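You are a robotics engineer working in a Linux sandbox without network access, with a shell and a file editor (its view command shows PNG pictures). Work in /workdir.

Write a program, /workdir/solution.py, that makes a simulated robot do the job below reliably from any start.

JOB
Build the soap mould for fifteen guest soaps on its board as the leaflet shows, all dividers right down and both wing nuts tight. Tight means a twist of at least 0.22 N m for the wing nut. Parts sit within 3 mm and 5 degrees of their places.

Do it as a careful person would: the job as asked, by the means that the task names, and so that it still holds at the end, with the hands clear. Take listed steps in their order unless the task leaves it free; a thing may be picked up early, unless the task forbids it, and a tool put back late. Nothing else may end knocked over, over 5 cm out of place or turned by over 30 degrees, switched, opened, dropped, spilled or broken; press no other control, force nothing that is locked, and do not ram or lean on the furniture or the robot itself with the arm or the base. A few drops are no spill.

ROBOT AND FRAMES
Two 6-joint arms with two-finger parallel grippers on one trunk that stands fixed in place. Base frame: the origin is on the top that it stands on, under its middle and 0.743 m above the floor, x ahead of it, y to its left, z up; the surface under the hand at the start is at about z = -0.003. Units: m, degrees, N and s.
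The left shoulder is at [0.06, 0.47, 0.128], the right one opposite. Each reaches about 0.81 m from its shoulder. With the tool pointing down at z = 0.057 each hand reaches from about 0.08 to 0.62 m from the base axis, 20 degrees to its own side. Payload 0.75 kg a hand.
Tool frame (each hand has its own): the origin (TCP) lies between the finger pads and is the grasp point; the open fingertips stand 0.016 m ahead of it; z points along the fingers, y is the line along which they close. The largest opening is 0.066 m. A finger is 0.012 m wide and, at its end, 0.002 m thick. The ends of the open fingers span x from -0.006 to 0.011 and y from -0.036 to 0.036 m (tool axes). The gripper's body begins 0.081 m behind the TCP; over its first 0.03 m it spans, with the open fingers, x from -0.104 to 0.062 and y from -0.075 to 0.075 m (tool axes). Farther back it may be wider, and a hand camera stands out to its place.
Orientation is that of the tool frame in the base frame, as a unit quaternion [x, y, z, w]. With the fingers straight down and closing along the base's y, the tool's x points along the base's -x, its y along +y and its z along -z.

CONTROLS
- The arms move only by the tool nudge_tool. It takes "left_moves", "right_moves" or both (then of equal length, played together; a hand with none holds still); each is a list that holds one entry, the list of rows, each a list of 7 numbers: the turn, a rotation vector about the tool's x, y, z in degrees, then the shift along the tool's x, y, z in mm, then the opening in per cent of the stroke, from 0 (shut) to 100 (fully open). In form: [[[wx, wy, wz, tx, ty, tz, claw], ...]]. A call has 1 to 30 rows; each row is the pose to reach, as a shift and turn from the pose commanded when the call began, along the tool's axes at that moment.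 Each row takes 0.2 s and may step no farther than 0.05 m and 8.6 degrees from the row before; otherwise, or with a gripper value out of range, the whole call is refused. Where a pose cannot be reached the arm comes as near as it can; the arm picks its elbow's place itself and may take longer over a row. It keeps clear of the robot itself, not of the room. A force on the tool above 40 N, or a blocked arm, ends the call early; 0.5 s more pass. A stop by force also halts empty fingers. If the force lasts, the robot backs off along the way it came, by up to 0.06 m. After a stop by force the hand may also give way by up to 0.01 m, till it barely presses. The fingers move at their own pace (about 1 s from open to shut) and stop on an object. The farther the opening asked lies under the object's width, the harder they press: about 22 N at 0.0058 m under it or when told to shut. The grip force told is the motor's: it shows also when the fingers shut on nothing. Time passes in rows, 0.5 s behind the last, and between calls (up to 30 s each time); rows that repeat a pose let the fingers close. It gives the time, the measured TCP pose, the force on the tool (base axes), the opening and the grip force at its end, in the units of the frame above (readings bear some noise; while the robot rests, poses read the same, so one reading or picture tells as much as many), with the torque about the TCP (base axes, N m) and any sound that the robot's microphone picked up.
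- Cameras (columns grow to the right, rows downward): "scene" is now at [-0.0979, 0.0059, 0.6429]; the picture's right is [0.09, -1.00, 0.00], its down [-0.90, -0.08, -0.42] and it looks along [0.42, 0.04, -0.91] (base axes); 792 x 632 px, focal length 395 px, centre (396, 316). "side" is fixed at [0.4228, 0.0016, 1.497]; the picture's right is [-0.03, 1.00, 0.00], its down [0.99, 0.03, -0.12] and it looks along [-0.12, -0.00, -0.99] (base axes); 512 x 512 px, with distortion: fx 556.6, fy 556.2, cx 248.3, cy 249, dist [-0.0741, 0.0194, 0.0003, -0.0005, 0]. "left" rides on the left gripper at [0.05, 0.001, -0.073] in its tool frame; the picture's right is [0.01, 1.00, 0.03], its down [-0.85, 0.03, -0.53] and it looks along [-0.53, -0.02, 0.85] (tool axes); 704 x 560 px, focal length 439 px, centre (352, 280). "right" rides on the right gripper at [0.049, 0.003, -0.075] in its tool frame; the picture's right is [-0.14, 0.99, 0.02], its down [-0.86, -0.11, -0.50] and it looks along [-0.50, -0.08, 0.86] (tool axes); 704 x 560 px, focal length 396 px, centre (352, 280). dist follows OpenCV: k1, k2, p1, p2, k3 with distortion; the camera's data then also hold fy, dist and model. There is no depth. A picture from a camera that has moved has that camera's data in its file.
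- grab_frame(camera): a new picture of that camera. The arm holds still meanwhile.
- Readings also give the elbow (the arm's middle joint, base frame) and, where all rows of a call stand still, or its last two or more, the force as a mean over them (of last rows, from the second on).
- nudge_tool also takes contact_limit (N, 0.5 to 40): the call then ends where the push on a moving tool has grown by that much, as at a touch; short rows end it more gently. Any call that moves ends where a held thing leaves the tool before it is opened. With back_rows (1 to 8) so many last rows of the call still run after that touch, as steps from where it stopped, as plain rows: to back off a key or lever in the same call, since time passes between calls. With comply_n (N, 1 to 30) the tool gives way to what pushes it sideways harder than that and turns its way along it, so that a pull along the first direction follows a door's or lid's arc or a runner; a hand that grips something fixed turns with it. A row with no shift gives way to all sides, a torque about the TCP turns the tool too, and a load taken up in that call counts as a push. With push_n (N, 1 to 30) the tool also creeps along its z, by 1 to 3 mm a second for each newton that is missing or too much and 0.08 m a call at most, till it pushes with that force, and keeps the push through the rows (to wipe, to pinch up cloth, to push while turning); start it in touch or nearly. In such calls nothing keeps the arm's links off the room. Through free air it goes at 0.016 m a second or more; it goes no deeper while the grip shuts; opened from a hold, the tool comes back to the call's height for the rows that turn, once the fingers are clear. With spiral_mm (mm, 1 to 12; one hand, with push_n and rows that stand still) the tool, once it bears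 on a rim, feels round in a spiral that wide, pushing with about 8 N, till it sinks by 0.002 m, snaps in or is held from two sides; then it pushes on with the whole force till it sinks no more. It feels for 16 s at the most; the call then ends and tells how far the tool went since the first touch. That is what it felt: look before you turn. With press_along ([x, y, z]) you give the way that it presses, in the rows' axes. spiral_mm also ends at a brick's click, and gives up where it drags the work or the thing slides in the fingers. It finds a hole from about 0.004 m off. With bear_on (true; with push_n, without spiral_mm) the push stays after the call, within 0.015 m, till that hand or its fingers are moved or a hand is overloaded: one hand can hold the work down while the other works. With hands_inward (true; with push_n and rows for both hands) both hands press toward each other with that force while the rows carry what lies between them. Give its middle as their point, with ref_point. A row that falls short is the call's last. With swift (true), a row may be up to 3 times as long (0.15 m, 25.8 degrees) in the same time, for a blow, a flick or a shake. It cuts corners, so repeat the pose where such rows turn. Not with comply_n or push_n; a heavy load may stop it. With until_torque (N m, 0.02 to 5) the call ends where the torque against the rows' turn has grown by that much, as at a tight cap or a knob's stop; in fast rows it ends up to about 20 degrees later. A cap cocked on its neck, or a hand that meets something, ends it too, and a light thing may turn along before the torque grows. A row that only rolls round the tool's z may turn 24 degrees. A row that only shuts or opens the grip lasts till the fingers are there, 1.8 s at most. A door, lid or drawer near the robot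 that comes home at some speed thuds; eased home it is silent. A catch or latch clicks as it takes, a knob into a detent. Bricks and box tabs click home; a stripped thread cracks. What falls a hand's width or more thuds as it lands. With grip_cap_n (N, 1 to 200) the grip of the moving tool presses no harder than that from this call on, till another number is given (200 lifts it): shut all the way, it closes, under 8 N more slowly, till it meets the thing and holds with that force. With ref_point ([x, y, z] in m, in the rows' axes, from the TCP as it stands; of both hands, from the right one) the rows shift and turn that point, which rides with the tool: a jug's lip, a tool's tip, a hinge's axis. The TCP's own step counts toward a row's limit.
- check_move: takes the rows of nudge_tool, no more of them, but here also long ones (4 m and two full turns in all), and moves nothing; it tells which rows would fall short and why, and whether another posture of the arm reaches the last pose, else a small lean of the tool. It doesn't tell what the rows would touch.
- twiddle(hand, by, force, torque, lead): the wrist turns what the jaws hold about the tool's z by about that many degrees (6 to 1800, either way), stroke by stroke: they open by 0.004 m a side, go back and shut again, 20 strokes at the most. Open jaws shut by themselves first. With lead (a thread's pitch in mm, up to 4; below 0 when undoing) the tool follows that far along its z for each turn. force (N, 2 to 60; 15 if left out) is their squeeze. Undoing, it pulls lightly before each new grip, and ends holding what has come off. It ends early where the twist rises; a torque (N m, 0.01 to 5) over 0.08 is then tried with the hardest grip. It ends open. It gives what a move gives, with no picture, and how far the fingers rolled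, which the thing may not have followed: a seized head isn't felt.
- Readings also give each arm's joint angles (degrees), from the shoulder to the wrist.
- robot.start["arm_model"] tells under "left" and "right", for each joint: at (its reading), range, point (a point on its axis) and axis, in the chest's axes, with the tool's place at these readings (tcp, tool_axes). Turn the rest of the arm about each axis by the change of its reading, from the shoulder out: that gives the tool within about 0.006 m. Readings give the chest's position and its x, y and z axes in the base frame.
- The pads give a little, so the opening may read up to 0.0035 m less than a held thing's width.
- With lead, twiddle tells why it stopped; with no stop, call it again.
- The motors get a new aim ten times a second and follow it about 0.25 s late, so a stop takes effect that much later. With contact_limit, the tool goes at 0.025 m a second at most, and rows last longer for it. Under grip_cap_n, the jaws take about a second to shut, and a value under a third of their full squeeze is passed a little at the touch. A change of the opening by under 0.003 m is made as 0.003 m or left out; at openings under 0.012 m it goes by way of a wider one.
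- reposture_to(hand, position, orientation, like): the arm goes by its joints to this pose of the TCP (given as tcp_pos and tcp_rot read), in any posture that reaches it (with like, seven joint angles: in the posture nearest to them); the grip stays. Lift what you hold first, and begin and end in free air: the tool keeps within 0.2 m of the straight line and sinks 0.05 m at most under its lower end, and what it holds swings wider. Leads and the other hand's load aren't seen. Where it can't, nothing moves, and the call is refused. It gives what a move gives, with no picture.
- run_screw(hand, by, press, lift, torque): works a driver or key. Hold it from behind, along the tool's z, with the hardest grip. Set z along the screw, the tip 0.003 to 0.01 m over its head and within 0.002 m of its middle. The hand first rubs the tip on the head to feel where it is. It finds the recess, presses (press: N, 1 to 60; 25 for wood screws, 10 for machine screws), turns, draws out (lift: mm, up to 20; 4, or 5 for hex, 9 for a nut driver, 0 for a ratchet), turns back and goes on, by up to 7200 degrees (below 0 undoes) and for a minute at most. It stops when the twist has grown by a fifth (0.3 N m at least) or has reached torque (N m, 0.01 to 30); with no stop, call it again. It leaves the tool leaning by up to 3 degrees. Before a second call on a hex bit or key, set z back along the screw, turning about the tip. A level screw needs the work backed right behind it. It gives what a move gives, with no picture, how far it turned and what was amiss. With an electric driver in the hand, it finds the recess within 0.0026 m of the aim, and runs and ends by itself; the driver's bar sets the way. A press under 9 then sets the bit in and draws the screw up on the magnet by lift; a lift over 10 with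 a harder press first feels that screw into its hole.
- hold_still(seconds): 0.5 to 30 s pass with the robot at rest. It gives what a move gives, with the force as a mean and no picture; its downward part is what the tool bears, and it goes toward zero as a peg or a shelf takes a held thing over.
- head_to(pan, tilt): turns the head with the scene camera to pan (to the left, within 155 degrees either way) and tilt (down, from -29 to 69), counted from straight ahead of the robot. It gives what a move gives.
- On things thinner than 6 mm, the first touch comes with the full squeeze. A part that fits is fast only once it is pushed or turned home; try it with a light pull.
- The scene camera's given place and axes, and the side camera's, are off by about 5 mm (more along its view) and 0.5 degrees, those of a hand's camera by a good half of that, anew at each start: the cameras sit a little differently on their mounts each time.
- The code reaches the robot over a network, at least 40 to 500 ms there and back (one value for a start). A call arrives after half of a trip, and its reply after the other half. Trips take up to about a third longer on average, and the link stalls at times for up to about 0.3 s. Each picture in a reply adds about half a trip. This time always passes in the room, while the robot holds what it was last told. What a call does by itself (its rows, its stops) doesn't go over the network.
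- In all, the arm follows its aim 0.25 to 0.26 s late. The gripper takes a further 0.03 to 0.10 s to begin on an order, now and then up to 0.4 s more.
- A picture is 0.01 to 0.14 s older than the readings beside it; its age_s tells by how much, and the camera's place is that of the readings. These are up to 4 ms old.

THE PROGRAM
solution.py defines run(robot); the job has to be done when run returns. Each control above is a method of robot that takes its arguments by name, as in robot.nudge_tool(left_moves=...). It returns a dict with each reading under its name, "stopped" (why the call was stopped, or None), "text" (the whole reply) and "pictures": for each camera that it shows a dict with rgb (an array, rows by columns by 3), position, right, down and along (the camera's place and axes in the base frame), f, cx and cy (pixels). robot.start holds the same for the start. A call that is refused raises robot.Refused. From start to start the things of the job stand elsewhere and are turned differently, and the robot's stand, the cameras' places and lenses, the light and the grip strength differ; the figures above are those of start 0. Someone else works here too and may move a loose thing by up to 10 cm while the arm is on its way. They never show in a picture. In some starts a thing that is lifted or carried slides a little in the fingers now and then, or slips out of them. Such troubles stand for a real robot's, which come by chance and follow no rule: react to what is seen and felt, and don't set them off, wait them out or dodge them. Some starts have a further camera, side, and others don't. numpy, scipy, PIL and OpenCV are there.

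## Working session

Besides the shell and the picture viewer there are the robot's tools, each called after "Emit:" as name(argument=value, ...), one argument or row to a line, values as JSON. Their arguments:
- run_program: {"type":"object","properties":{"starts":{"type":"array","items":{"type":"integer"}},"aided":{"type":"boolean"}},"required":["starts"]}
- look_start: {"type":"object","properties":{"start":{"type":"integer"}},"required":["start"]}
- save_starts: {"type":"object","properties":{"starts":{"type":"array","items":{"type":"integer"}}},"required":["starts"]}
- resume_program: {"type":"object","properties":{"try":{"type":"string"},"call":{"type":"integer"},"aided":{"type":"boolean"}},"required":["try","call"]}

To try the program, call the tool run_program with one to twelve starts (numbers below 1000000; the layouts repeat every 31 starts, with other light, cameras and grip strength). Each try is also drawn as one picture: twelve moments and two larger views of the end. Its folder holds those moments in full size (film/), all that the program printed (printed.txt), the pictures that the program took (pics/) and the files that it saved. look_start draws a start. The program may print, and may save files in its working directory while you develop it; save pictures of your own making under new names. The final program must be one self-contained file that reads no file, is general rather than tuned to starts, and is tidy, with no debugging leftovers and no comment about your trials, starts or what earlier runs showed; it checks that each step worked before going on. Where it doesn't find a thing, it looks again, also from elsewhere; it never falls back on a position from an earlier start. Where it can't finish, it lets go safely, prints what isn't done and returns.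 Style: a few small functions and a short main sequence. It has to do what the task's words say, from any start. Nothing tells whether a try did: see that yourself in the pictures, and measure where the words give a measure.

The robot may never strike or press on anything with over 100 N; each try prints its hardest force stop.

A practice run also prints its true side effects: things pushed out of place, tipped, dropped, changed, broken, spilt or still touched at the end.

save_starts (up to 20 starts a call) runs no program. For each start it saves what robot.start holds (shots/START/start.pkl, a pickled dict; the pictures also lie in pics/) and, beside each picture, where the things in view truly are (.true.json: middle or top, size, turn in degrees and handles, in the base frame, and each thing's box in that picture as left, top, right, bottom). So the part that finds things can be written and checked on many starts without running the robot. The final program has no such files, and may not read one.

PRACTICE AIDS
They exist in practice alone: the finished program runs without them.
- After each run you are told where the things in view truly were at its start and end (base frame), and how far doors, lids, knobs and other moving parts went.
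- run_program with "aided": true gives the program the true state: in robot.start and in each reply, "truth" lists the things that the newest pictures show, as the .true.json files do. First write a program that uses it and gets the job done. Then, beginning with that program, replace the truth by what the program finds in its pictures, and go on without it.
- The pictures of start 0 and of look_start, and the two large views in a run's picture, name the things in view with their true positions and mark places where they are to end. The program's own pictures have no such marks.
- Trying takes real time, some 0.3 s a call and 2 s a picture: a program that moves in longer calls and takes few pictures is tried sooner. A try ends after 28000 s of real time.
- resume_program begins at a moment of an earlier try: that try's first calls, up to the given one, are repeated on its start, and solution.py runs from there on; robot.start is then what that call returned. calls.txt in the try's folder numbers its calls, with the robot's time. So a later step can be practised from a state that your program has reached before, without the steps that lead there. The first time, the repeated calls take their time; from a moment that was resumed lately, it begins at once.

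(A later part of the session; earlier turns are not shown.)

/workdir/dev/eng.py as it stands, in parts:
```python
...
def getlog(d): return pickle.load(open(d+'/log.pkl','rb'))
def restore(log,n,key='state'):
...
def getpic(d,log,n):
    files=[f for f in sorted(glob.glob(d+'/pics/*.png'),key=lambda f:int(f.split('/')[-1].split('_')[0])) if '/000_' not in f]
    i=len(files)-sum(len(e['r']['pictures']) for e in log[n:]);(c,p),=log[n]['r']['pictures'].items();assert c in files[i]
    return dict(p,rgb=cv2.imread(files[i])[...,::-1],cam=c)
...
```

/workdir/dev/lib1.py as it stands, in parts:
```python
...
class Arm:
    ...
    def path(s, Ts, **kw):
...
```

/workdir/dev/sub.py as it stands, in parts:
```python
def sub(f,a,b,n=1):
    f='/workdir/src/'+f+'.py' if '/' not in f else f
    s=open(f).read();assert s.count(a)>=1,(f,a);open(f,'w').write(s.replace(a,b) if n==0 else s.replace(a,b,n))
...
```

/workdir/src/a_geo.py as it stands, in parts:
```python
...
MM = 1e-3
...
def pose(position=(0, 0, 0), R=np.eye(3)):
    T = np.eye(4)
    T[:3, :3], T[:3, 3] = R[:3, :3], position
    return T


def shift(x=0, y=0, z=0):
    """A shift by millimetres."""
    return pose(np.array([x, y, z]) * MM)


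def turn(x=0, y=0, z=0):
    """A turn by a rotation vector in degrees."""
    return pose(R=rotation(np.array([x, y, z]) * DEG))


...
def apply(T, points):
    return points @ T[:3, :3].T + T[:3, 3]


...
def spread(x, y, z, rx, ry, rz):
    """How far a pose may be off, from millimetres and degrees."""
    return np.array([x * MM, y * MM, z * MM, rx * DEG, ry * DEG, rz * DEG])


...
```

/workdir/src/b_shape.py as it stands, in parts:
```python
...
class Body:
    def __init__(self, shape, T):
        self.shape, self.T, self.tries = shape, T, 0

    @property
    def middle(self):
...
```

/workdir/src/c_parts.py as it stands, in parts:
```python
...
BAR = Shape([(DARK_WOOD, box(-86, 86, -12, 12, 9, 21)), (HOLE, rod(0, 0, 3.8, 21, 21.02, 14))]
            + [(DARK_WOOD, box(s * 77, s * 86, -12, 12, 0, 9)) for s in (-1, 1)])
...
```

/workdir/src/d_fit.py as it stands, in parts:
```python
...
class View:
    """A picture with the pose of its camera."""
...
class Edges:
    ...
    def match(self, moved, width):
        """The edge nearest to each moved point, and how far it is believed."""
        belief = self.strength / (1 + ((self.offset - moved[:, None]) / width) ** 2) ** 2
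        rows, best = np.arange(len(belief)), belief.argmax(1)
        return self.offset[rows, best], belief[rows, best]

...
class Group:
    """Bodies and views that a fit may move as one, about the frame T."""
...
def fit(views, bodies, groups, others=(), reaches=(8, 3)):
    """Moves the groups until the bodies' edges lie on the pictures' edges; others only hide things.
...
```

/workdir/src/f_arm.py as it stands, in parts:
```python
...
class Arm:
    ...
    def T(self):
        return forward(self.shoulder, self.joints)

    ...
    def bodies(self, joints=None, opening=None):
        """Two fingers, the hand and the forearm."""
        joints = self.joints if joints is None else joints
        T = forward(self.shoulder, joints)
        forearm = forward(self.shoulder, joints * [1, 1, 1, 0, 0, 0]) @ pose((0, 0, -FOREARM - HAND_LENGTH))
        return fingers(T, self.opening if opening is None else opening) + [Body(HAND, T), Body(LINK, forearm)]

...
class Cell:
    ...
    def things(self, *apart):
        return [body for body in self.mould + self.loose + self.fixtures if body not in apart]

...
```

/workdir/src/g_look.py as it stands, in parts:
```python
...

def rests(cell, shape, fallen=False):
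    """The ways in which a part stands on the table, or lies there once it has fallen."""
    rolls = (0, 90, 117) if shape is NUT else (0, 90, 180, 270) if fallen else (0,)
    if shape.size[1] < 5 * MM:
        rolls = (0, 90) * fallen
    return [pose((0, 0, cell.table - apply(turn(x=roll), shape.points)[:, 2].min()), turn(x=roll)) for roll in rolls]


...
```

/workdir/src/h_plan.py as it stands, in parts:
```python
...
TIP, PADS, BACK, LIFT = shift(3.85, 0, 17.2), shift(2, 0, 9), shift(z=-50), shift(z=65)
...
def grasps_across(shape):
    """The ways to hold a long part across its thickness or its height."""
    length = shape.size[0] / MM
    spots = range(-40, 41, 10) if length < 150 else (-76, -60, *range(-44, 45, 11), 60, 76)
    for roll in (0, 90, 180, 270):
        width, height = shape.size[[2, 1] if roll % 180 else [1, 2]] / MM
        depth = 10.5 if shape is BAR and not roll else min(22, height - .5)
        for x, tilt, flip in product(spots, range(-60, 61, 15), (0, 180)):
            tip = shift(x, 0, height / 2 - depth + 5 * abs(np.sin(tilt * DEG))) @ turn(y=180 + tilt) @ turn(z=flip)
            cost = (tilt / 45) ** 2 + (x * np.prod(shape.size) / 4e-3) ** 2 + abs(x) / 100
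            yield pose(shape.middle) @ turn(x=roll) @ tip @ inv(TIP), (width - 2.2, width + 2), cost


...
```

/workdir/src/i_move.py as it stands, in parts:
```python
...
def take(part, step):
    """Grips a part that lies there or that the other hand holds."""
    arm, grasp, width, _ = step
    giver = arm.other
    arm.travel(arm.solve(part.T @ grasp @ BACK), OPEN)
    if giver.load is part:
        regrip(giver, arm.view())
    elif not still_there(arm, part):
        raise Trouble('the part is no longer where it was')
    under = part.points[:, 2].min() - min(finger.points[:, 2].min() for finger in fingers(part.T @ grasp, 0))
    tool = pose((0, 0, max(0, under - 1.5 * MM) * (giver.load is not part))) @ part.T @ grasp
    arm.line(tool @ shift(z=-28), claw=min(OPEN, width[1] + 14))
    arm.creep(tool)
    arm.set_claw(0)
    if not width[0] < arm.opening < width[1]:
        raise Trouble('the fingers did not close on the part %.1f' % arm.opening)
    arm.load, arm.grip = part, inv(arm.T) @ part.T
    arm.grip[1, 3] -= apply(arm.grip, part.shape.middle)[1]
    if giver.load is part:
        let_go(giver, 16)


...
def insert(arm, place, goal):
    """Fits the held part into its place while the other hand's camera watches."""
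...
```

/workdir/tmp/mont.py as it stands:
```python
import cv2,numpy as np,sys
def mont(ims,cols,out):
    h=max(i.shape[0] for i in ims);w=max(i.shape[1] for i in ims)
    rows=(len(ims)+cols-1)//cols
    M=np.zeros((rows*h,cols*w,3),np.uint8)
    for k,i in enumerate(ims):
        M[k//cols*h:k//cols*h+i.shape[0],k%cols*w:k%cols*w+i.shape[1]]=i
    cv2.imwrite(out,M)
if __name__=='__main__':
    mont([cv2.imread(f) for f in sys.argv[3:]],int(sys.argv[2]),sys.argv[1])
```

```bash
cd /workdir; for s in 0 1 3 5 7 25; do echo "== $s"; grep -v -e LEFT -e "DONE" runs/041_start$s/notes.txt | cut -c1-130 | head -40; done 2>&1 | head -230; cat dev/v.py; cat dev/eng.py
```

```text
== 0
54: PLAN long wall [[left .00 0]] 
67: DROPPED LONG_WALL
67: TROUBLE fetch 1 dropped
71: PLAN long wall [[left .02 0]] 
110: best_fit .09 .60
110: LETDOWN [262.3 219.2 89.9]
113: find .99 [265.8 231.7 24.0] [.00 .00 1.0]
115: PLAN long wall [[left .00 0]] 
128: DROPPED LONG_WALL
128: TROUBLE fetch 1 dropped
132: best_fit .10 .60
132: LETDOWN [268.3 231.4 92.1]
135: find .96 [265.0 235.5 23.4] [.00 -.00 -1.0]
137: PLAN long wall [[left .00 15]] 
177: PLAN end wall [[left -.02 15]] 
189: DROPPED END_WALL
189: TROUBLE fetch 1 dropped
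193: PLAN end wall [[right -.03 15] [left .02 30]] 
202: STOPPED stopped in row 8 (right hand): the held thing left the tool; the commanded pose is now the measured one
202: TROUBLE fetch 2 stopped in row 8 (right hand): the held thing left the tool; the commanded pose is now the
209: best_fit .30 .60
209: LETDOWN [418.1 4.7 90.1]
213: find .99 [425.0 4.3 23.8] [.00 -.00 -1.0]
215: PLAN end wall [[right .01 30] [left -.02 30]] 
283: PLAN end wall [[right .02 15]] 
296: DROPPED END_WALL
296: TROUBLE fetch 1 dropped
301: best_fit .02 .60
301: LETDOWN [425.9 4.2 86.0]
305: find 1.0 [406.3 12.8 7.7] [.98 -.19 .00]
308: PLAN end wall [[left -.02 90] [right .02 15]] 
338: regrip [.31 .48 .49] [-1.7 -.90 .28 -.34 -4.4 -.06]
343: regrip [.50 .49 .46] [.66 -.49 .24 .06 -.40 -.68]
349: regrip [.48 .46 .45] [-.64 -1.3 .23 -.35 .40 -.32]
352: regrip [.39 .38 .37] [-1.0 .04 .07 .22 -.04 .04]
356: TROUBLE insert 1 the part has not stayed down in its place
359: TROUBLE insert 2 the part is no longer in the hand
360: TROUBLE insert 3 the part is no longer in the hand
360: TROUBLE fetch 2 the part is no longer in the hand
363: PLAN end wall [[right .02 15]] 
== 1
58: PLAN long wall [[left .00 15]] 
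71: DROPPED LONG_WALL
71: TROUBLE fetch 1 dropped
75: PLAN long wall [[left .00 0]] 
120: best_fit .04 .60
120: LETDOWN [354.1 195.8 87.2]
123: find .77 [352.1 156.3 6.9] [.08 1.00 .00]
125: best_fit .28 .60
125: LETDOWN [352.1 156.3 6.9]
128: find .78 [352.2 156.3 6.9] [.08 1.00 .00]
131: best_fit .40 .60
131: LETDOWN [352.2 156.3 6.9]
135: find .60 [525.8 -19.5 9.4] [-.50 -.86 -.00]
137: find .53 [523.1 -12.9 6.9] [-.28 -.96 .00]
139: find .62 [528.9 -8.0 8.9] [-.48 -.88 -.00]
141: find .73 [450.4 14.5 7.6] [.91 .41 -.00]
143: find .34 [344.6 191.5 22.7] [-.00 -.00 -1.0]
145: find .28 [475.5 177.0 22.0] [.00 .00 1.0]
147: find .52 [464.9 -25.2 4.1] [-.91 -.41 .00]
150: find .35 [215.3 388.6 20.9] [.00 .00 1.0]
153: find .16 [376.9 -53.6 7.8] [.91 -.42 -.00]
156: find .26 [15.0 77.2 20.3] [.00 .00 1.0]
159: find .34 [252.7 200.8 20.1] [.00 .00 1.0]
161: find .17 [198.4 73.0 19.6] [.00 .00 1.0]
164: find .58 [320.9 527.1 7.7] [-.86 .51 -.00]
167: find .10 [321.0 525.4 7.4] [-.86 .51 -.00]
171: find .25 [507.5 -225.3 21.0] [.00 .00 1.0]
173: find 0 None None
176: find .12 [265.1 477.7 19.8] [.00 -.00 -1.0]
179: find .19 [186.0 -155.4 20.3] [.00 .00 1.0]
182: find .24 [317.7 544.4 18.8] [.00 -.00 -1.0]
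185: find .25 [275.7 495.2 7.7] [-1.00 .05 -.00]
188: find .14 [523.3 -218.6 21.0] [.00 .00 -1.0]
191: find 0 None None
195: find 0 None None
198: find .27 [30.5 -329.2 21.5] [.00 .00 1.0]
200: find .30 [359.1 -321.5 18.6] [.00 .00 1.0]
202: find .20 [371.1 -394.6 6.6] [-1.00 .04 .00]
204: find 0 None None
206: find .18 [275.8 -625.4 21.4] [.00 .00 1.0]
== 3
4: find .70 [651.2 209.2 10.5] [.00 .00 1.0]
51: PLAN long wall [[left .00 0]] 
62: DROPPED LONG_WALL
62: TROUBLE fetch 1 dropped
78: PLAN long wall [[left .03 60] [right .00 15]] 
82: best_fit .65 .60
94: regrip [.62 .97] [-3.5 -1.1 6.2 -.02 .65 -.12]
139: best_fit .15 .60
139: LETDOWN [305.5 252.2 90.2]
142: find .99 [311.1 247.2 20.6] [.00 .00 1.0]
144: PLAN long wall [[left .00 0]] 
156: DROPPED LONG_WALL
156: TROUBLE fetch 1 dropped
161: best_fit .13 .60
161: LETDOWN [310.9 247.4 86.8]
164: find .67 [697.4 -281.0 19.7] [-.00 -.00 -1.0]
166: find .55 [504.7 -80.3 22.1] [.00 .00 1.0]
168: find .62 [716.2 -284.8 21.6] [.00 .00 1.0]
170: find .76 [307.1 263.2 21.6] [-.00 .00 -1.0]
172: PLAN long wall [[left .00 0]] 
226: PLAN end wall [[left -.02 15]] 
237: DROPPED END_WALL
237: TROUBLE fetch 1 dropped
348: PLAN end wall [[left .02 15]] 
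397: best_fit .10 .60
397: LETDOWN [412.5 208.8 86.1]
400: find .98 [419.6 199.0 22.4] [.00 .00 1.0]
402: PLAN end wall [[left .04 30] [right -.02 15]] 
413: DROPPED END_WALL
413: TROUBLE fetch 1 dropped
417: best_fit .10 .60
417: LETDOWN [418.2 198.6 83.9]
420: find .99 [399.5 225.7 3.6] [-.57 .82 -.00]
422: PLAN end wall [[left -.02 90] [right .02 15]] 
452: regrip [.24 .30 .93] [-1.6 -.14 -.50 -.12 26.5 -1.4]
505: PLAN clamp bar [[left -.01 30] [right .01 30]] 
516: DROPPED BAR
516: TROUBLE fetch 1 dropped
550: PLAN clamp bar [[left -.01 30] [right .01 30]] 
612: best_fit 0 .60
== 5
52: PLAN long wall [[left .00 15]] 
63: DROPPED LONG_WALL
63: TROUBLE fetch 1 dropped
67: PLAN long wall [[left -.06 45] [right .00 0]] 
122: best_fit .10 .60
122: LETDOWN [309.5 148.1 84.3]
125: find 1.0 [304.0 163.2 1.7] [-.20 .98 -.00]
127: PLAN long wall [[left -.01 90] [right .01 30]] 
138: DROPPED LONG_WALL
138: TROUBLE fetch 1 dropped
144: best_fit .17 .60
144: LETDOWN [302.7 165.1 68.4]
147: find .98 [307.6 150.7 2.0] [-.24 .97 .00]
149: PLAN long wall [[left -.01 90] [right .01 30]] 
255: PLAN end wall [[right .02 15]] 
266: DROPPED END_WALL
266: TROUBLE fetch 1 dropped
282: PLAN end wall [[right .02 15]] 
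327: best_fit .08 .60
327: LETDOWN [416.8 -33.1 76.4]
330: find 1.0 [396.7 -27.6 -2.1] [-.98 -.19 .00]
332: PLAN end wall [[left -.01 90] [right .02 15]] 
344: DROPPED END_WALL
344: TROUBLE fetch 1 dropped
349: best_fit .05 .60
349: LETDOWN [397.3 -24.9 60.2]
352: find 1.00 [393.6 -27.0 -1.9] [-.98 -.19 .00]
354: PLAN end wall [[right .04 90] [left .01 90] [right -.02 15]] 
400: regrip [.55 .54 .53] [-1.4 .65 -.65 -.36 -.77 .23]
409: regrip [.52 .50 .27] [-.53 .73 .35 .01 -.08 .39]
412: regrip [.48 .47 .37] [-.46 .82 .25 .54 -.15 .21]
415: regrip [.45 .44 .42] [-1.0 -.07 .20 .11 -.30 .30]
419: TROUBLE insert 1 the part has not stayed down in its place
424: TROUBLE insert 2 the part is no longer in the hand
425: TROUBLE insert 3 the part is no longer in the hand
425: TROUBLE fetch 2 the part is no longer in the hand
428: PLAN end wall [[right -.03 0]] 
459: regrip [.55 .43 .40] [.14 .31 .53 -.44 .35 -.23]
475: PLAN clamp bar [[left -.01 30] [right .01 30]] 
486: DROPPED BAR
== 7
53: PLAN long wall [[left .00 0]] 
64: DROPPED LONG_WALL
64: TROUBLE fetch 1 dropped
69: best_fit .01 .60
69: LETDOWN [465.4 123.9 84.4]
73: find .83 [448.1 128.4 2.0] [-1.00 .08 .00]
75: PLAN long wall [[left -.08 90] [right .00 15]] 
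84: STOPPED stopped in row 7 (left hand): the held thing left the tool; the commanded pose is now the measured one
84: TROUBLE fetch 2 stopped in row 7 (left hand): the held thing left the tool; the commanded pose is now the 
181: PLAN long wall [[left .00 0]] 
224: PLAN long wall [[left -.08 90] [right .00 0]] 
235: DROPPED LONG_WALL
235: TROUBLE fetch 1 dropped
239: best_fit .09 .60
239: LETDOWN [450.6 127.3 67.8]
242: find .98 [465.2 127.5 1.6] [.99 -.14 .00]
244: PLAN long wall [[left -.01 90] [right .01 30]] 
306: PLAN end wall [[left .02 15]] 
317: DROPPED END_WALL
317: TROUBLE fetch 1 dropped
322: PLAN end wall [[right .01 30] [left -.02 30]] 
390: best_fit .22 .60
390: LETDOWN [541.2 216.9 79.6]
393: find .96 [537.2 222.3 13.5] [.00 .00 1.0]
395: PLAN end wall [[left .03 30] [right -.02 15]] 
407: DROPPED END_WALL
407: TROUBLE fetch 1 dropped
411: best_fit .14 .60
411: LETDOWN [534.8 218.9 78.1]
415: find .79 [579.9 224.5 -2.7] [1.00 -.06 -.00]
418: best_fit .44 .60
418: LETDOWN [579.9 224.5 -2.7]
422: find .76 [580.2 224.9 -2.5] [1.00 -.08 -.00]
424: best_fit .42 .60
424: LETDOWN [580.2 224.9 -2.5]
427: find .56 [580.6 34.6 14.5] [.00 -.00 -1.0]
429: find .52 [578.0 -17.7 14.9] [.00 .00 -1.0]
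431: find .61 [272.4 -97.1 13.7] [-.00 -.00 -1.0]
433: find .33 [417.6 98.6 14.3] [.00 .00 1.0]
436: find .27 [365.9 215.7 14.7] [-.00 -.00 -1.0]
== 25
55: PLAN long wall [[left .00 15]] 
66: DROPPED LONG_WALL
66: TROUBLE fetch 1 dropped
69: best_fit .13 .60
69: LETDOWN [365.3 255.0 13.4]
72: find .63 [691.1 -393.1 -2.5] [-.80 -.60 .00]
74: find .51 [353.3 277.6 11.5] [-.00 -.00 -1.0]
76: find .72 [703.3 -393.2 -.18] [-.78 -.62 -.00]
78: find .66 [391.5 233.8 .47] [.08 1.00 .00]
81: find .82 [388.7 232.0 -1.8] [-.08 -1.00 -.00]
83: best_fit .12 .60
83: LETDOWN [384.6 204.9 77.8]
86: find .49 [555.2 -155.7 13.2] [.00 .00 1.0]
88: find .57 [549.9 -154.5 10.6] [.00 .00 1.0]
90: find .78 [702.2 -396.3 -1.1] [-.78 -.62 -.00]
92: best_fit .47 .60
92: LETDOWN [388.7 232.0 -1.8]
95: find .66 [397.3 243.3 -1.4] [.12 .99 .00]
97: find .75 [392.6 244.2 -2.0] [.13 .99 -.00]
99: best_fit .35 .60
99: LETDOWN [392.6 244.2 -2.0]
99: TROUBLE fetch 2 no long wall is to be found
102: find .66 [397.2 243.1 -1.5] [.12 .99 .00]
104: find .67 [392.8 244.1 -2.1] [.13 .99 .00]
"""v.py run n... : pictures at calls n with the model as known at the next picture (+) or then"""
from eng import *
if os.path.exists("/workdir/tmp/m.png"): os.remove("/workdir/tmp/m.png")
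ims=[];S=float(os.environ.get('S',1))
for a in sys.argv[1:]:
    if '_' in a: d=glob.glob('/workdir/runs/%03d_start%s'%(int(a.split('_')[0]),a.split('_')[1]))[0];log=getlog(d);continue
    n=int(a.rstrip('+-'))
    while log[n]['name']!='grab_frame': n-=1
    p=getpic(d,log,n);c=restore(log,n,'after' if a[-1]=='+' else 'state')
    arm=next((x for x in c.arms if x.side==p['cam']),None)
    v=View(p,arm.T@arm.mount if arm else camera_pose(p))
    im=p['rgb'][...,::-1].copy() if a[-1]=='-' else draw(v,c.mould+c.loose,c.hands(),s=1,gam=.8)
    cv2.putText(im,str(n),(5,20),0,.7,(0,255,255),2);ims.append(cv2.resize(im,None,fx=S,fy=S,interpolation=cv2.INTER_AREA))
mont(ims,min(len(ims),int(os.environ.get('C',2))),'/workdir/tmp/m.png')
import sys,glob,pickle,json,time,os
sys.path.insert(0,'/workdir/tmp')
from mont import mont
if os.path.exists('/workdir/tmp/m.png'): os.remove('/workdir/tmp/m.png')
for f in sorted(glob.glob('/workdir/src/*.py')): exec(compile(open(f).read(),f,'exec'))
np.set_printoptions(precision=2,suppress=True,linewidth=200)
def load(run):
    log=pickle.load(open(run+'/log.pkl','rb'))
    files=[f for f in sorted(glob.glob(run+'/pics/*.png'),key=lambda f:int(f.split('/')[-1].split('_')[0])) if '/000_' not in f]
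    V=[];last=log[0]['r'];i=0
    for n,e in enumerate(log[1:]):
        if 'clock' in e['r']: last=e['r']
        for c,p in e['r']['pictures'].items():
            v=dict(p);v['cam']=c;v['file']=files[i];i+=1;assert c in v['file']
            v['last']=last;v['n']=n+1
            v['rgb']=cv2.imread(v['file'])[...,::-1];v['truth']=e['r'].get('truth');V.append(v)
    return log,V
def draw(view,bodies,others=(),crop=None,s=2,gam=1):
    e=Edges(view,bodies,others);e.search(3);_,b=e.match(np.zeros(len(e.points)),1.5)
    x0,y0,x1,y1=crop or (0,0,*view.rgb.shape[1::-1])
    im=cv2.resize((255*(view.rgb[y0:y1,x0:x1,::-1]/255)**gam).astype(np.uint8),None,fx=s,fy=s,interpolation=cv2.INTER_CUBIC)
    for p,k in zip(e.pixels,b):
        cv2.circle(im,tuple(np.round((((p-[x0,y0]+.5)*s-.5)*8)).astype(int).tolist()),8 if s>1.5 else 5,(0,255,0) if k>.2 else (0,0,255),-1,cv2.LINE_AA,3)
    return im
def sh(g): return np.r_[g[:3]/MM,g[3:]/DEG].round(2)
from scipy.spatial import cKDTree
def refine(make,par,items,reaches=(6,4,3,2,2),sig=1.,hide=None):
    """items: list of (view, [poses of the body], groups maker, others)"""
    names=list(par);p=np.array([par[k] for k in names],float);p0=p.copy()
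    for reach in reaches:
        S=make(**dict(zip(names,p)));dS=[(make(**dict(zip(names,p+1e-4*e))).points-S.points)/1e-4 for e in np.eye(len(p))]
        tree=cKDTree(S.points);rows=[]
        groups=[]
        for it in items: groups+=[g for g in it[3] if g not in groups]
        sets=[];Js=[]
        for view,mine,rest,_,others in items:
            for b in mine: b.shape=S
            e=Edges(view,mine+rest,others);e.search(reach)
            Jp=np.zeros((len(e.points),len(p)))
            for k,b in enumerate(mine):
                m=e.owner==k;idx=tree.query(apply(inv(b.T),e.points[m]))[1]
                for j,d in enumerate(dS): Jp[m,j]=((view.project(e.points[m]+1e-3*d[idx]@b.T[:3,:3].T)[0]-e.pixels[m])*e.across[m]).sum(1)/1e-3*sig
            sets.append(e);Js.append(np.c_[Jp,e.slopes(mine+rest,groups)])
        J=np.vstack(Js);worth=np.concatenate([e.worth for e in sets]);step=np.zeros(J.shape[1])
        tot=np.r_[(p-p0)/sig,np.concatenate([getattr(g,'tot',np.zeros(6)) for g in groups])]
        for width in np.geomspace(reach,.7,10):
            found,belief=np.hstack([e.match(s@step,width) for e,s in zip(sets,Js)])
            W=J.T*(belief*worth/max(.5,width/2)**2);H=W@J+np.eye(len(step));step=np.linalg.solve(H,W@found-tot)
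        p+=step[:len(p)]*sig
        for g,s in zip(groups,step[len(p):].reshape(-1,6)): g.move(s);g.tot=getattr(g,'tot',0)+s
    sd=np.sqrt(np.diag(inv(H)))*sig
    print(' '.join('%s=%.2f(%.2f)'%t for t in zip(names,p,sd)),'res',np.median(abs(found-J@step)[belief>.2]).round(2),'share',(belief>.2).mean().round(2))
    return dict(zip(names,p))
def tcp(r,s): return pose(r[s+'_tcp_pos'],Rotation.from_quat(r[s+'_tcp_rot']).as_matrix())
SH={'left':np.array([.06,.47,.128]),'right':np.array([.06,-.47,.128])}
def jr(r,s): return np.radians(r[s+'_joint angles'])[[0,1,3,4,5,6]]*([1]*6 if s=='right' else [-1,1,1,-1,1,-1])
def wire(view,bodies,gam=.6,col=(0,255,0)):
    im=(255*(view.rgb[...,::-1]/255)**gam).astype(np.uint8).copy()
    for b in bodies:
        p,f=view.project(apply(b.T,b.shape.points))
        for q in p[(f>.02)&view.shows(p)]: im[int(q[1]+.5),int(q[0]+.5)]=col
    return im
SP={'long wall':LONG_WALL,'end wall':END_WALL,'long divider':LONG_DIVIDER,'short divider':SHORT_DIVIDER,'clamp bar':BAR,'wing nut':NUT}
def scenes(start=False):
    for d in sorted(glob.glob('/workdir/runs/008*'))+['/workdir/runs/007_start0']:
        log=pickle.load(open(d+'/log.pkl','rb'));p=dict(log[4]['r']['pictures']['scene']);p['rgb']=cv2.imread(sorted(glob.glob(d+'/pics/*scene.png'))[-1])[...,::-1]
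        yield d.split('start')[1],View(p,camera_pose(p)),log[4]['r']['truth'],log[6]['state']['mould'][0][1] if 'state' in log[6] else log[-1]['end']['mould'][0][1],[]
    if start:
        B=pickle.load(open('/workdir/tmp/boards2.pkl','rb'))
        for i in (1,5,6,7,10,11,14,15,17,18,19,20,22,23,24,25,27,29):
            r=pickle.load(open(f'/workdir/shots/{i}/start.pkl','rb'));p=r['pictures']['scene']
            yield 's%d'%i,View(p,camera_pose(p)),json.load(open(f'/workdir/shots/{i}/pics/000_scene.true.json'))['things'],B[i],[]
SHAPES={k:v for k,v in list(globals().items()) if isinstance(v,Shape)}
def name_of(b): return next(k for k,v in SHAPES.items() if v is b.shape)
class Fake:
    def __init__(s,r): s.start=r
def getlog(d): return pickle.load(open(d+'/log.pkl','rb'))
def restore(log,n,key='state'):
    c=Cell(Fake(log[0]['r']));st=log[n][key]
    c.reading=next(e['r'] for e in log[n::-1] if 'left_tcp_pos' in e['r'])
    c.table=st['table']
    for k in('mould','loose','fixtures'): setattr(c,k,[Body(SHAPES[a],T) for a,T in st[k]])
    c.board=c.mould[0] if c.mould else None
    for a,d in zip(c.arms,st['arms']):
        vars(a).update(d);a.load=None if d['load'] is None else c.loose[d['load']]
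    return c
def getpic(d,log,n):
    files=[f for f in sorted(glob.glob(d+'/pics/*.png'),key=lambda f:int(f.split('/')[-1].split('_')[0])) if '/000_' not in f]
    i=len(files)-sum(len(e['r']['pictures']) for e in log[n:]);(c,p),=log[n]['r']['pictures'].items();assert c in files[i]
    return dict(p,rgb=cv2.imread(files[i])[...,::-1],cam=c)
def note(*a): pass
```

```bash
cd /workdir/dev; S=.6 C=3 python3 v.py 41_0 283- 308- 308+ 41_5 332- 354- 354+ 41_1 125- 41_7 418- 41_25 92-
```

```text
(no output)
```

View /workdir/tmp/m.png

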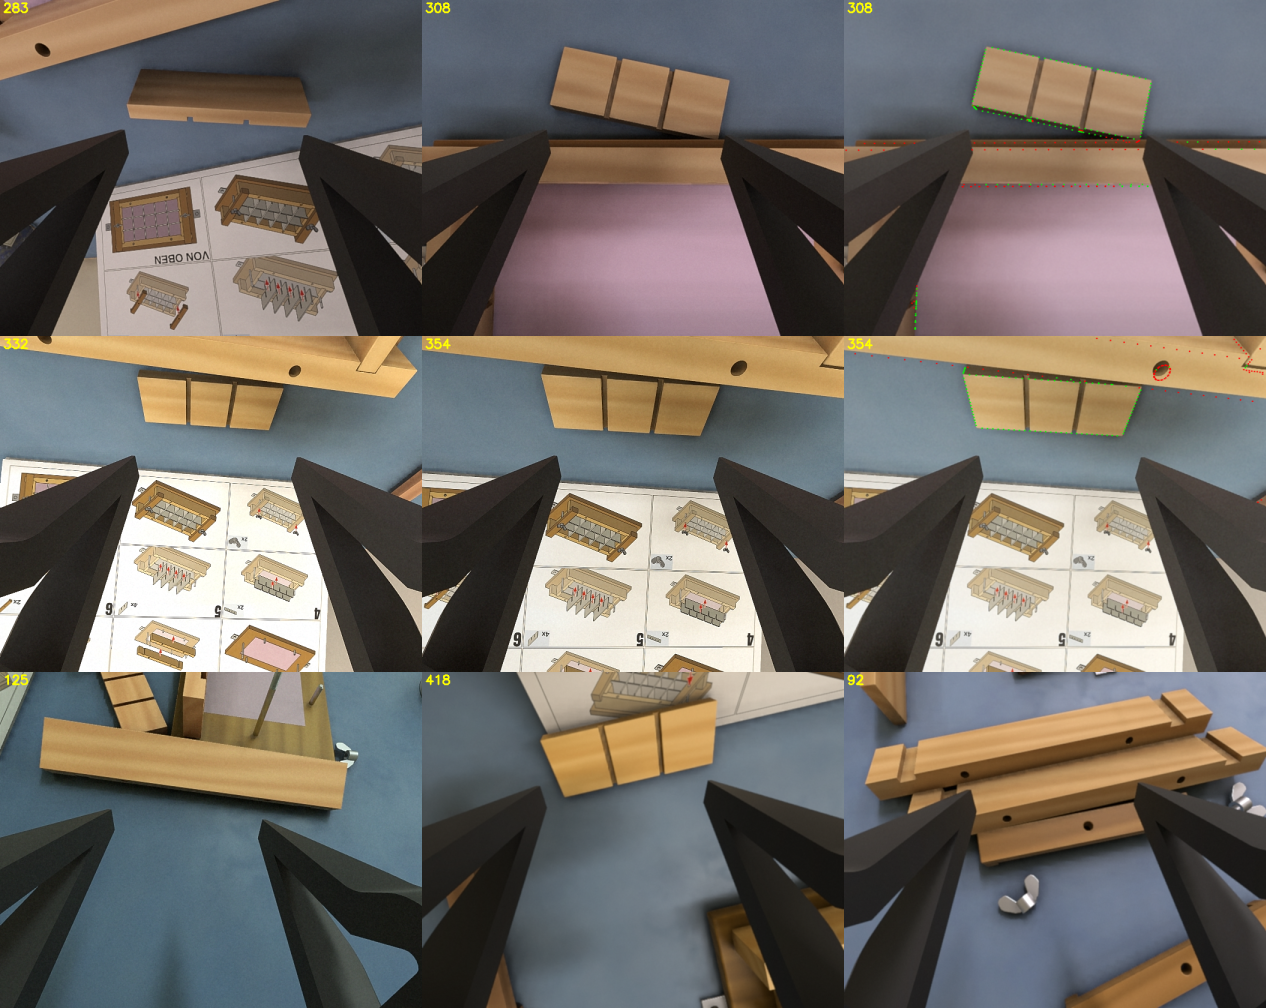

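```bash
cd /workdir; cat dev/sub.py; cp -r src src_bak4; cat > tmp/e1.py <<'EOF'
import sys; sys.path.insert(0,'/workdir/dev')
from sub import *
sub('b_shape', """        self.shape, self.T, self.tries = shape, T, 0
""", """        self.shape, self.T, self.tries = shape, T, 0
        self.astray = False  # found in a search, and not yet seen from close by
""")
sub('h_plan', """        width, height = shape.size[[2, 1] if roll % 180 else [1, 2]] / MM
        depth = 10.5 if shape is BAR and not roll else min(22, height - .5)
        for x, tilt, flip in product(spots, range(-60, 61, 15), (0, 180)):
""", """        width, height = shape.size[[2, 1] if roll % 180 else [1, 2]] / MM
        depth = 10.5 if shape is BAR and not roll else min(22, height - .5)
        feet = 9 if shape is BAR and roll % 180 else 0  # a bar is thinner between its feet
        middle, width = pose(shape.middle) @ shift(z=feet / 2), width - feet
        for x, tilt, flip in product(spots[1:-1] if feet else spots, range(-60, 61, 15), (0, 180)):
""")
sub('h_plan', "yield pose(shape.middle) @ turn(x=roll) @ tip", "yield middle @ turn(x=roll) @ tip")
sub('i_move', "arm.grip[1, 3] -= apply(arm.grip, part.shape.middle)[1]", "arm.grip[1, 3] -= (arm.grip @ grasp @ PADS)[1, 3]")
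sub('g_look', '''def rests(cell, shape, fallen=False):''', '''def resting(cell, shape, roll):
    """The pose in which a part touches the table when it is rolled about its length."""
    return pose((0, 0, cell.table - apply(turn(x=roll), shape.points)[:, 2].min()), turn(x=roll))


def rests(cell, shape, fallen=False):''')
sub('g_look', "return [pose((0, 0, cell.table - apply(turn(x=roll), shape.points)[:, 2].min()), turn(x=roll)) for roll in rolls]", "return [resting(cell, shape, roll) for roll in rolls]")
EOF
python3 tmp/e1.py; grep -n "astray" src/*.py
```

```text
def sub(f,a,b,n=1):
    f='/workdir/src/'+f+'.py' if '/' not in f else f
    s=open(f).read();assert s.count(a)>=1,(f,a);open(f,'w').write(s.replace(a,b) if n==0 else s.replace(a,b,n))
def fun(f,name,new):
    """replace top-level def/class"""
    import re
    f='/workdir/src/'+f+'.py';s=open(f).read()
    m=re.search(r'^(def|class) %s\b.*?(?=^\S|\Z)'%name,s,re.S|re.M);assert m,name
    open(f,'w').write(s[:m.start()]+(new.strip('\n')+'\n\n\n' if new else '')+s[m.end():])
def meth(f,name,new):
    import re
    f='/workdir/src/'+f+'.py';s=open(f).read()
    m=re.search(r'^    def %s\b.*?\n\n(?=    \S|\n|\S|\Z)'%name,s,re.S|re.M);assert m,name
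    open(f,'w').write(s[:m.start()]+(new.strip('\n')+'\n\n' if new else '')+s[m.end():])
src/b_shape.py:74:        self.astray = False  # found in a search, and not yet seen from close by
src/g_look.py:87:    """Looks for parts that have gone astray: with the head, then with the hands, beginning where one was last missed."""
src/i_move.py:189:        before, (_, astray, height) = height, ends(part, goal).mean(0)
src/i_move.py:193:        beside = divider and hitch and height > 9 and abs(astray) > 1.2
src/i_move.py:195:            aside = hitch * np.clip(aside - astray * beside, -5, 5)
```

```bash
cd /workdir/dev; cat > fl.py <<'EOF'
from eng import *
import re
out=[]
for d in sorted(glob.glob('/workdir/runs/04[01]_*')+glob.glob('/workdir/runs/038_*')):
    log=getlog(d)
    for l in open(d+'/notes.txt'):
        m=re.match(r'(\d+): PLAN (end|long) wall',l)
        if not m: continue
        n=int(m[1])
        while log[n]['name']!='grab_frame': n-=1
        p=getpic(d,log,n);c=restore(log,n,'after');c0=restore(log,n)
        arm=next(x for x in c.arms if x.side==p['cam']);v=View(p,arm.T@arm.mount)
        part=max(zip(c.loose,c0.loose),key=lambda t:norm(t[0].T-t[1].T))[0]
        r=[]
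        for f in (0,180):
            b=Body(part.shape,part.T@turn(z=f))
            s,k=fit([v],[b],[Group([b],pose(b.middle),spread(3,3,2,.3,.3,1.5))],c.things(part)+arm.bodies()[:2],(6,4,2));r+=[s[0],k[0]]
        out.append((r[0]-r[2],m[2],d[-11:],n,*r))
out.sort()
print(len(out))
for o in out[:28]: print('%.3f %s %s %d  %.2f %.0f  %.2f %.0f'%o)
print('larger count when flipped')
for o in [o for o in out if o[7]>o[5]][:14]: print('%.3f %s %s %d  %.2f %.0f  %.2f %.0f'%o)
EOF
python3 fl.py
```

```text
124
0.038 end /041_start5 332  0.92 109  0.88 202
0.050 long /041_start7 224  0.96 213  0.91 117
0.053 end 038_start54 151  0.92 231  0.87 153
0.058 end 040_start96 396  0.93 229  0.88 151
0.059 end 040_start94 195  0.94 231  0.88 153
0.063 long /041_start5 149  0.97 321  0.91 239
0.066 end 40_start100 245  0.93 227  0.87 149
0.072 end 038_start59 201  0.95 228  0.88 150
0.073 end 40_start100 298  0.95 227  0.87 148
0.079 end /041_start0 308  0.92 124  0.84 214
0.086 end 038_start56 201  0.97 230  0.88 152
0.087 end 40_start101 212  0.97 228  0.88 149
0.089 end 040_start96 345  0.97 231  0.88 153
0.090 end 040_start99 306  0.94 231  0.85 159
0.095 end 038_start54 289  0.94 231  0.85 159
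0.097 end /041_start3 242  0.94 229  0.84 157
0.106 end /041_start7 395  0.93 230  0.83 157
0.107 end /041_start7 322  0.97 226  0.86 151
0.109 end /041_start5 354  1.00 85  0.89 175
0.119 end 040_start97 625  0.95 229  0.83 157
0.120 long /041_start7 244  0.92 335  0.80 254
0.121 end /041_start3 402  0.97 231  0.85 159
0.121 end 038_start74 181  0.97 231  0.85 159
0.124 long /041_start5 127  0.99 371  0.87 284
0.125 end 40_start102 351  0.97 231  0.85 159
0.129 end /041_start3 222  0.98 231  0.85 159
0.133 end /041_start7 306  0.92 229  0.78 157
0.134 end 040_start95 231  0.98 224  0.84 153
larger count when flipped
0.038 end /041_start5 332  0.92 109  0.88 202
0.079 end /041_start0 308  0.92 124  0.84 214
0.109 end /041_start5 354  1.00 85  0.89 175
0.279 long /041_start5 67  0.83 338  0.55 395
0.308 end 038_start57 208  0.95 139  0.64 196
0.313 end 038_start74 227  0.95 159  0.64 231
0.327 end 40_start102 397  0.91 138  0.59 191
0.329 end 40_start105 163  0.95 153  0.62 231
0.329 end 038_start59 146  0.94 154  0.61 230
0.330 end 40_start101 263  0.93 149  0.60 227
0.331 end 040_start93 137  0.94 153  0.61 231
0.333 end 040_start91 163  0.96 159  0.62 231
0.333 end 040_start97 676  0.94 159  0.61 231
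0.334 end 038_start77 249  0.95 159  0.62 229
```

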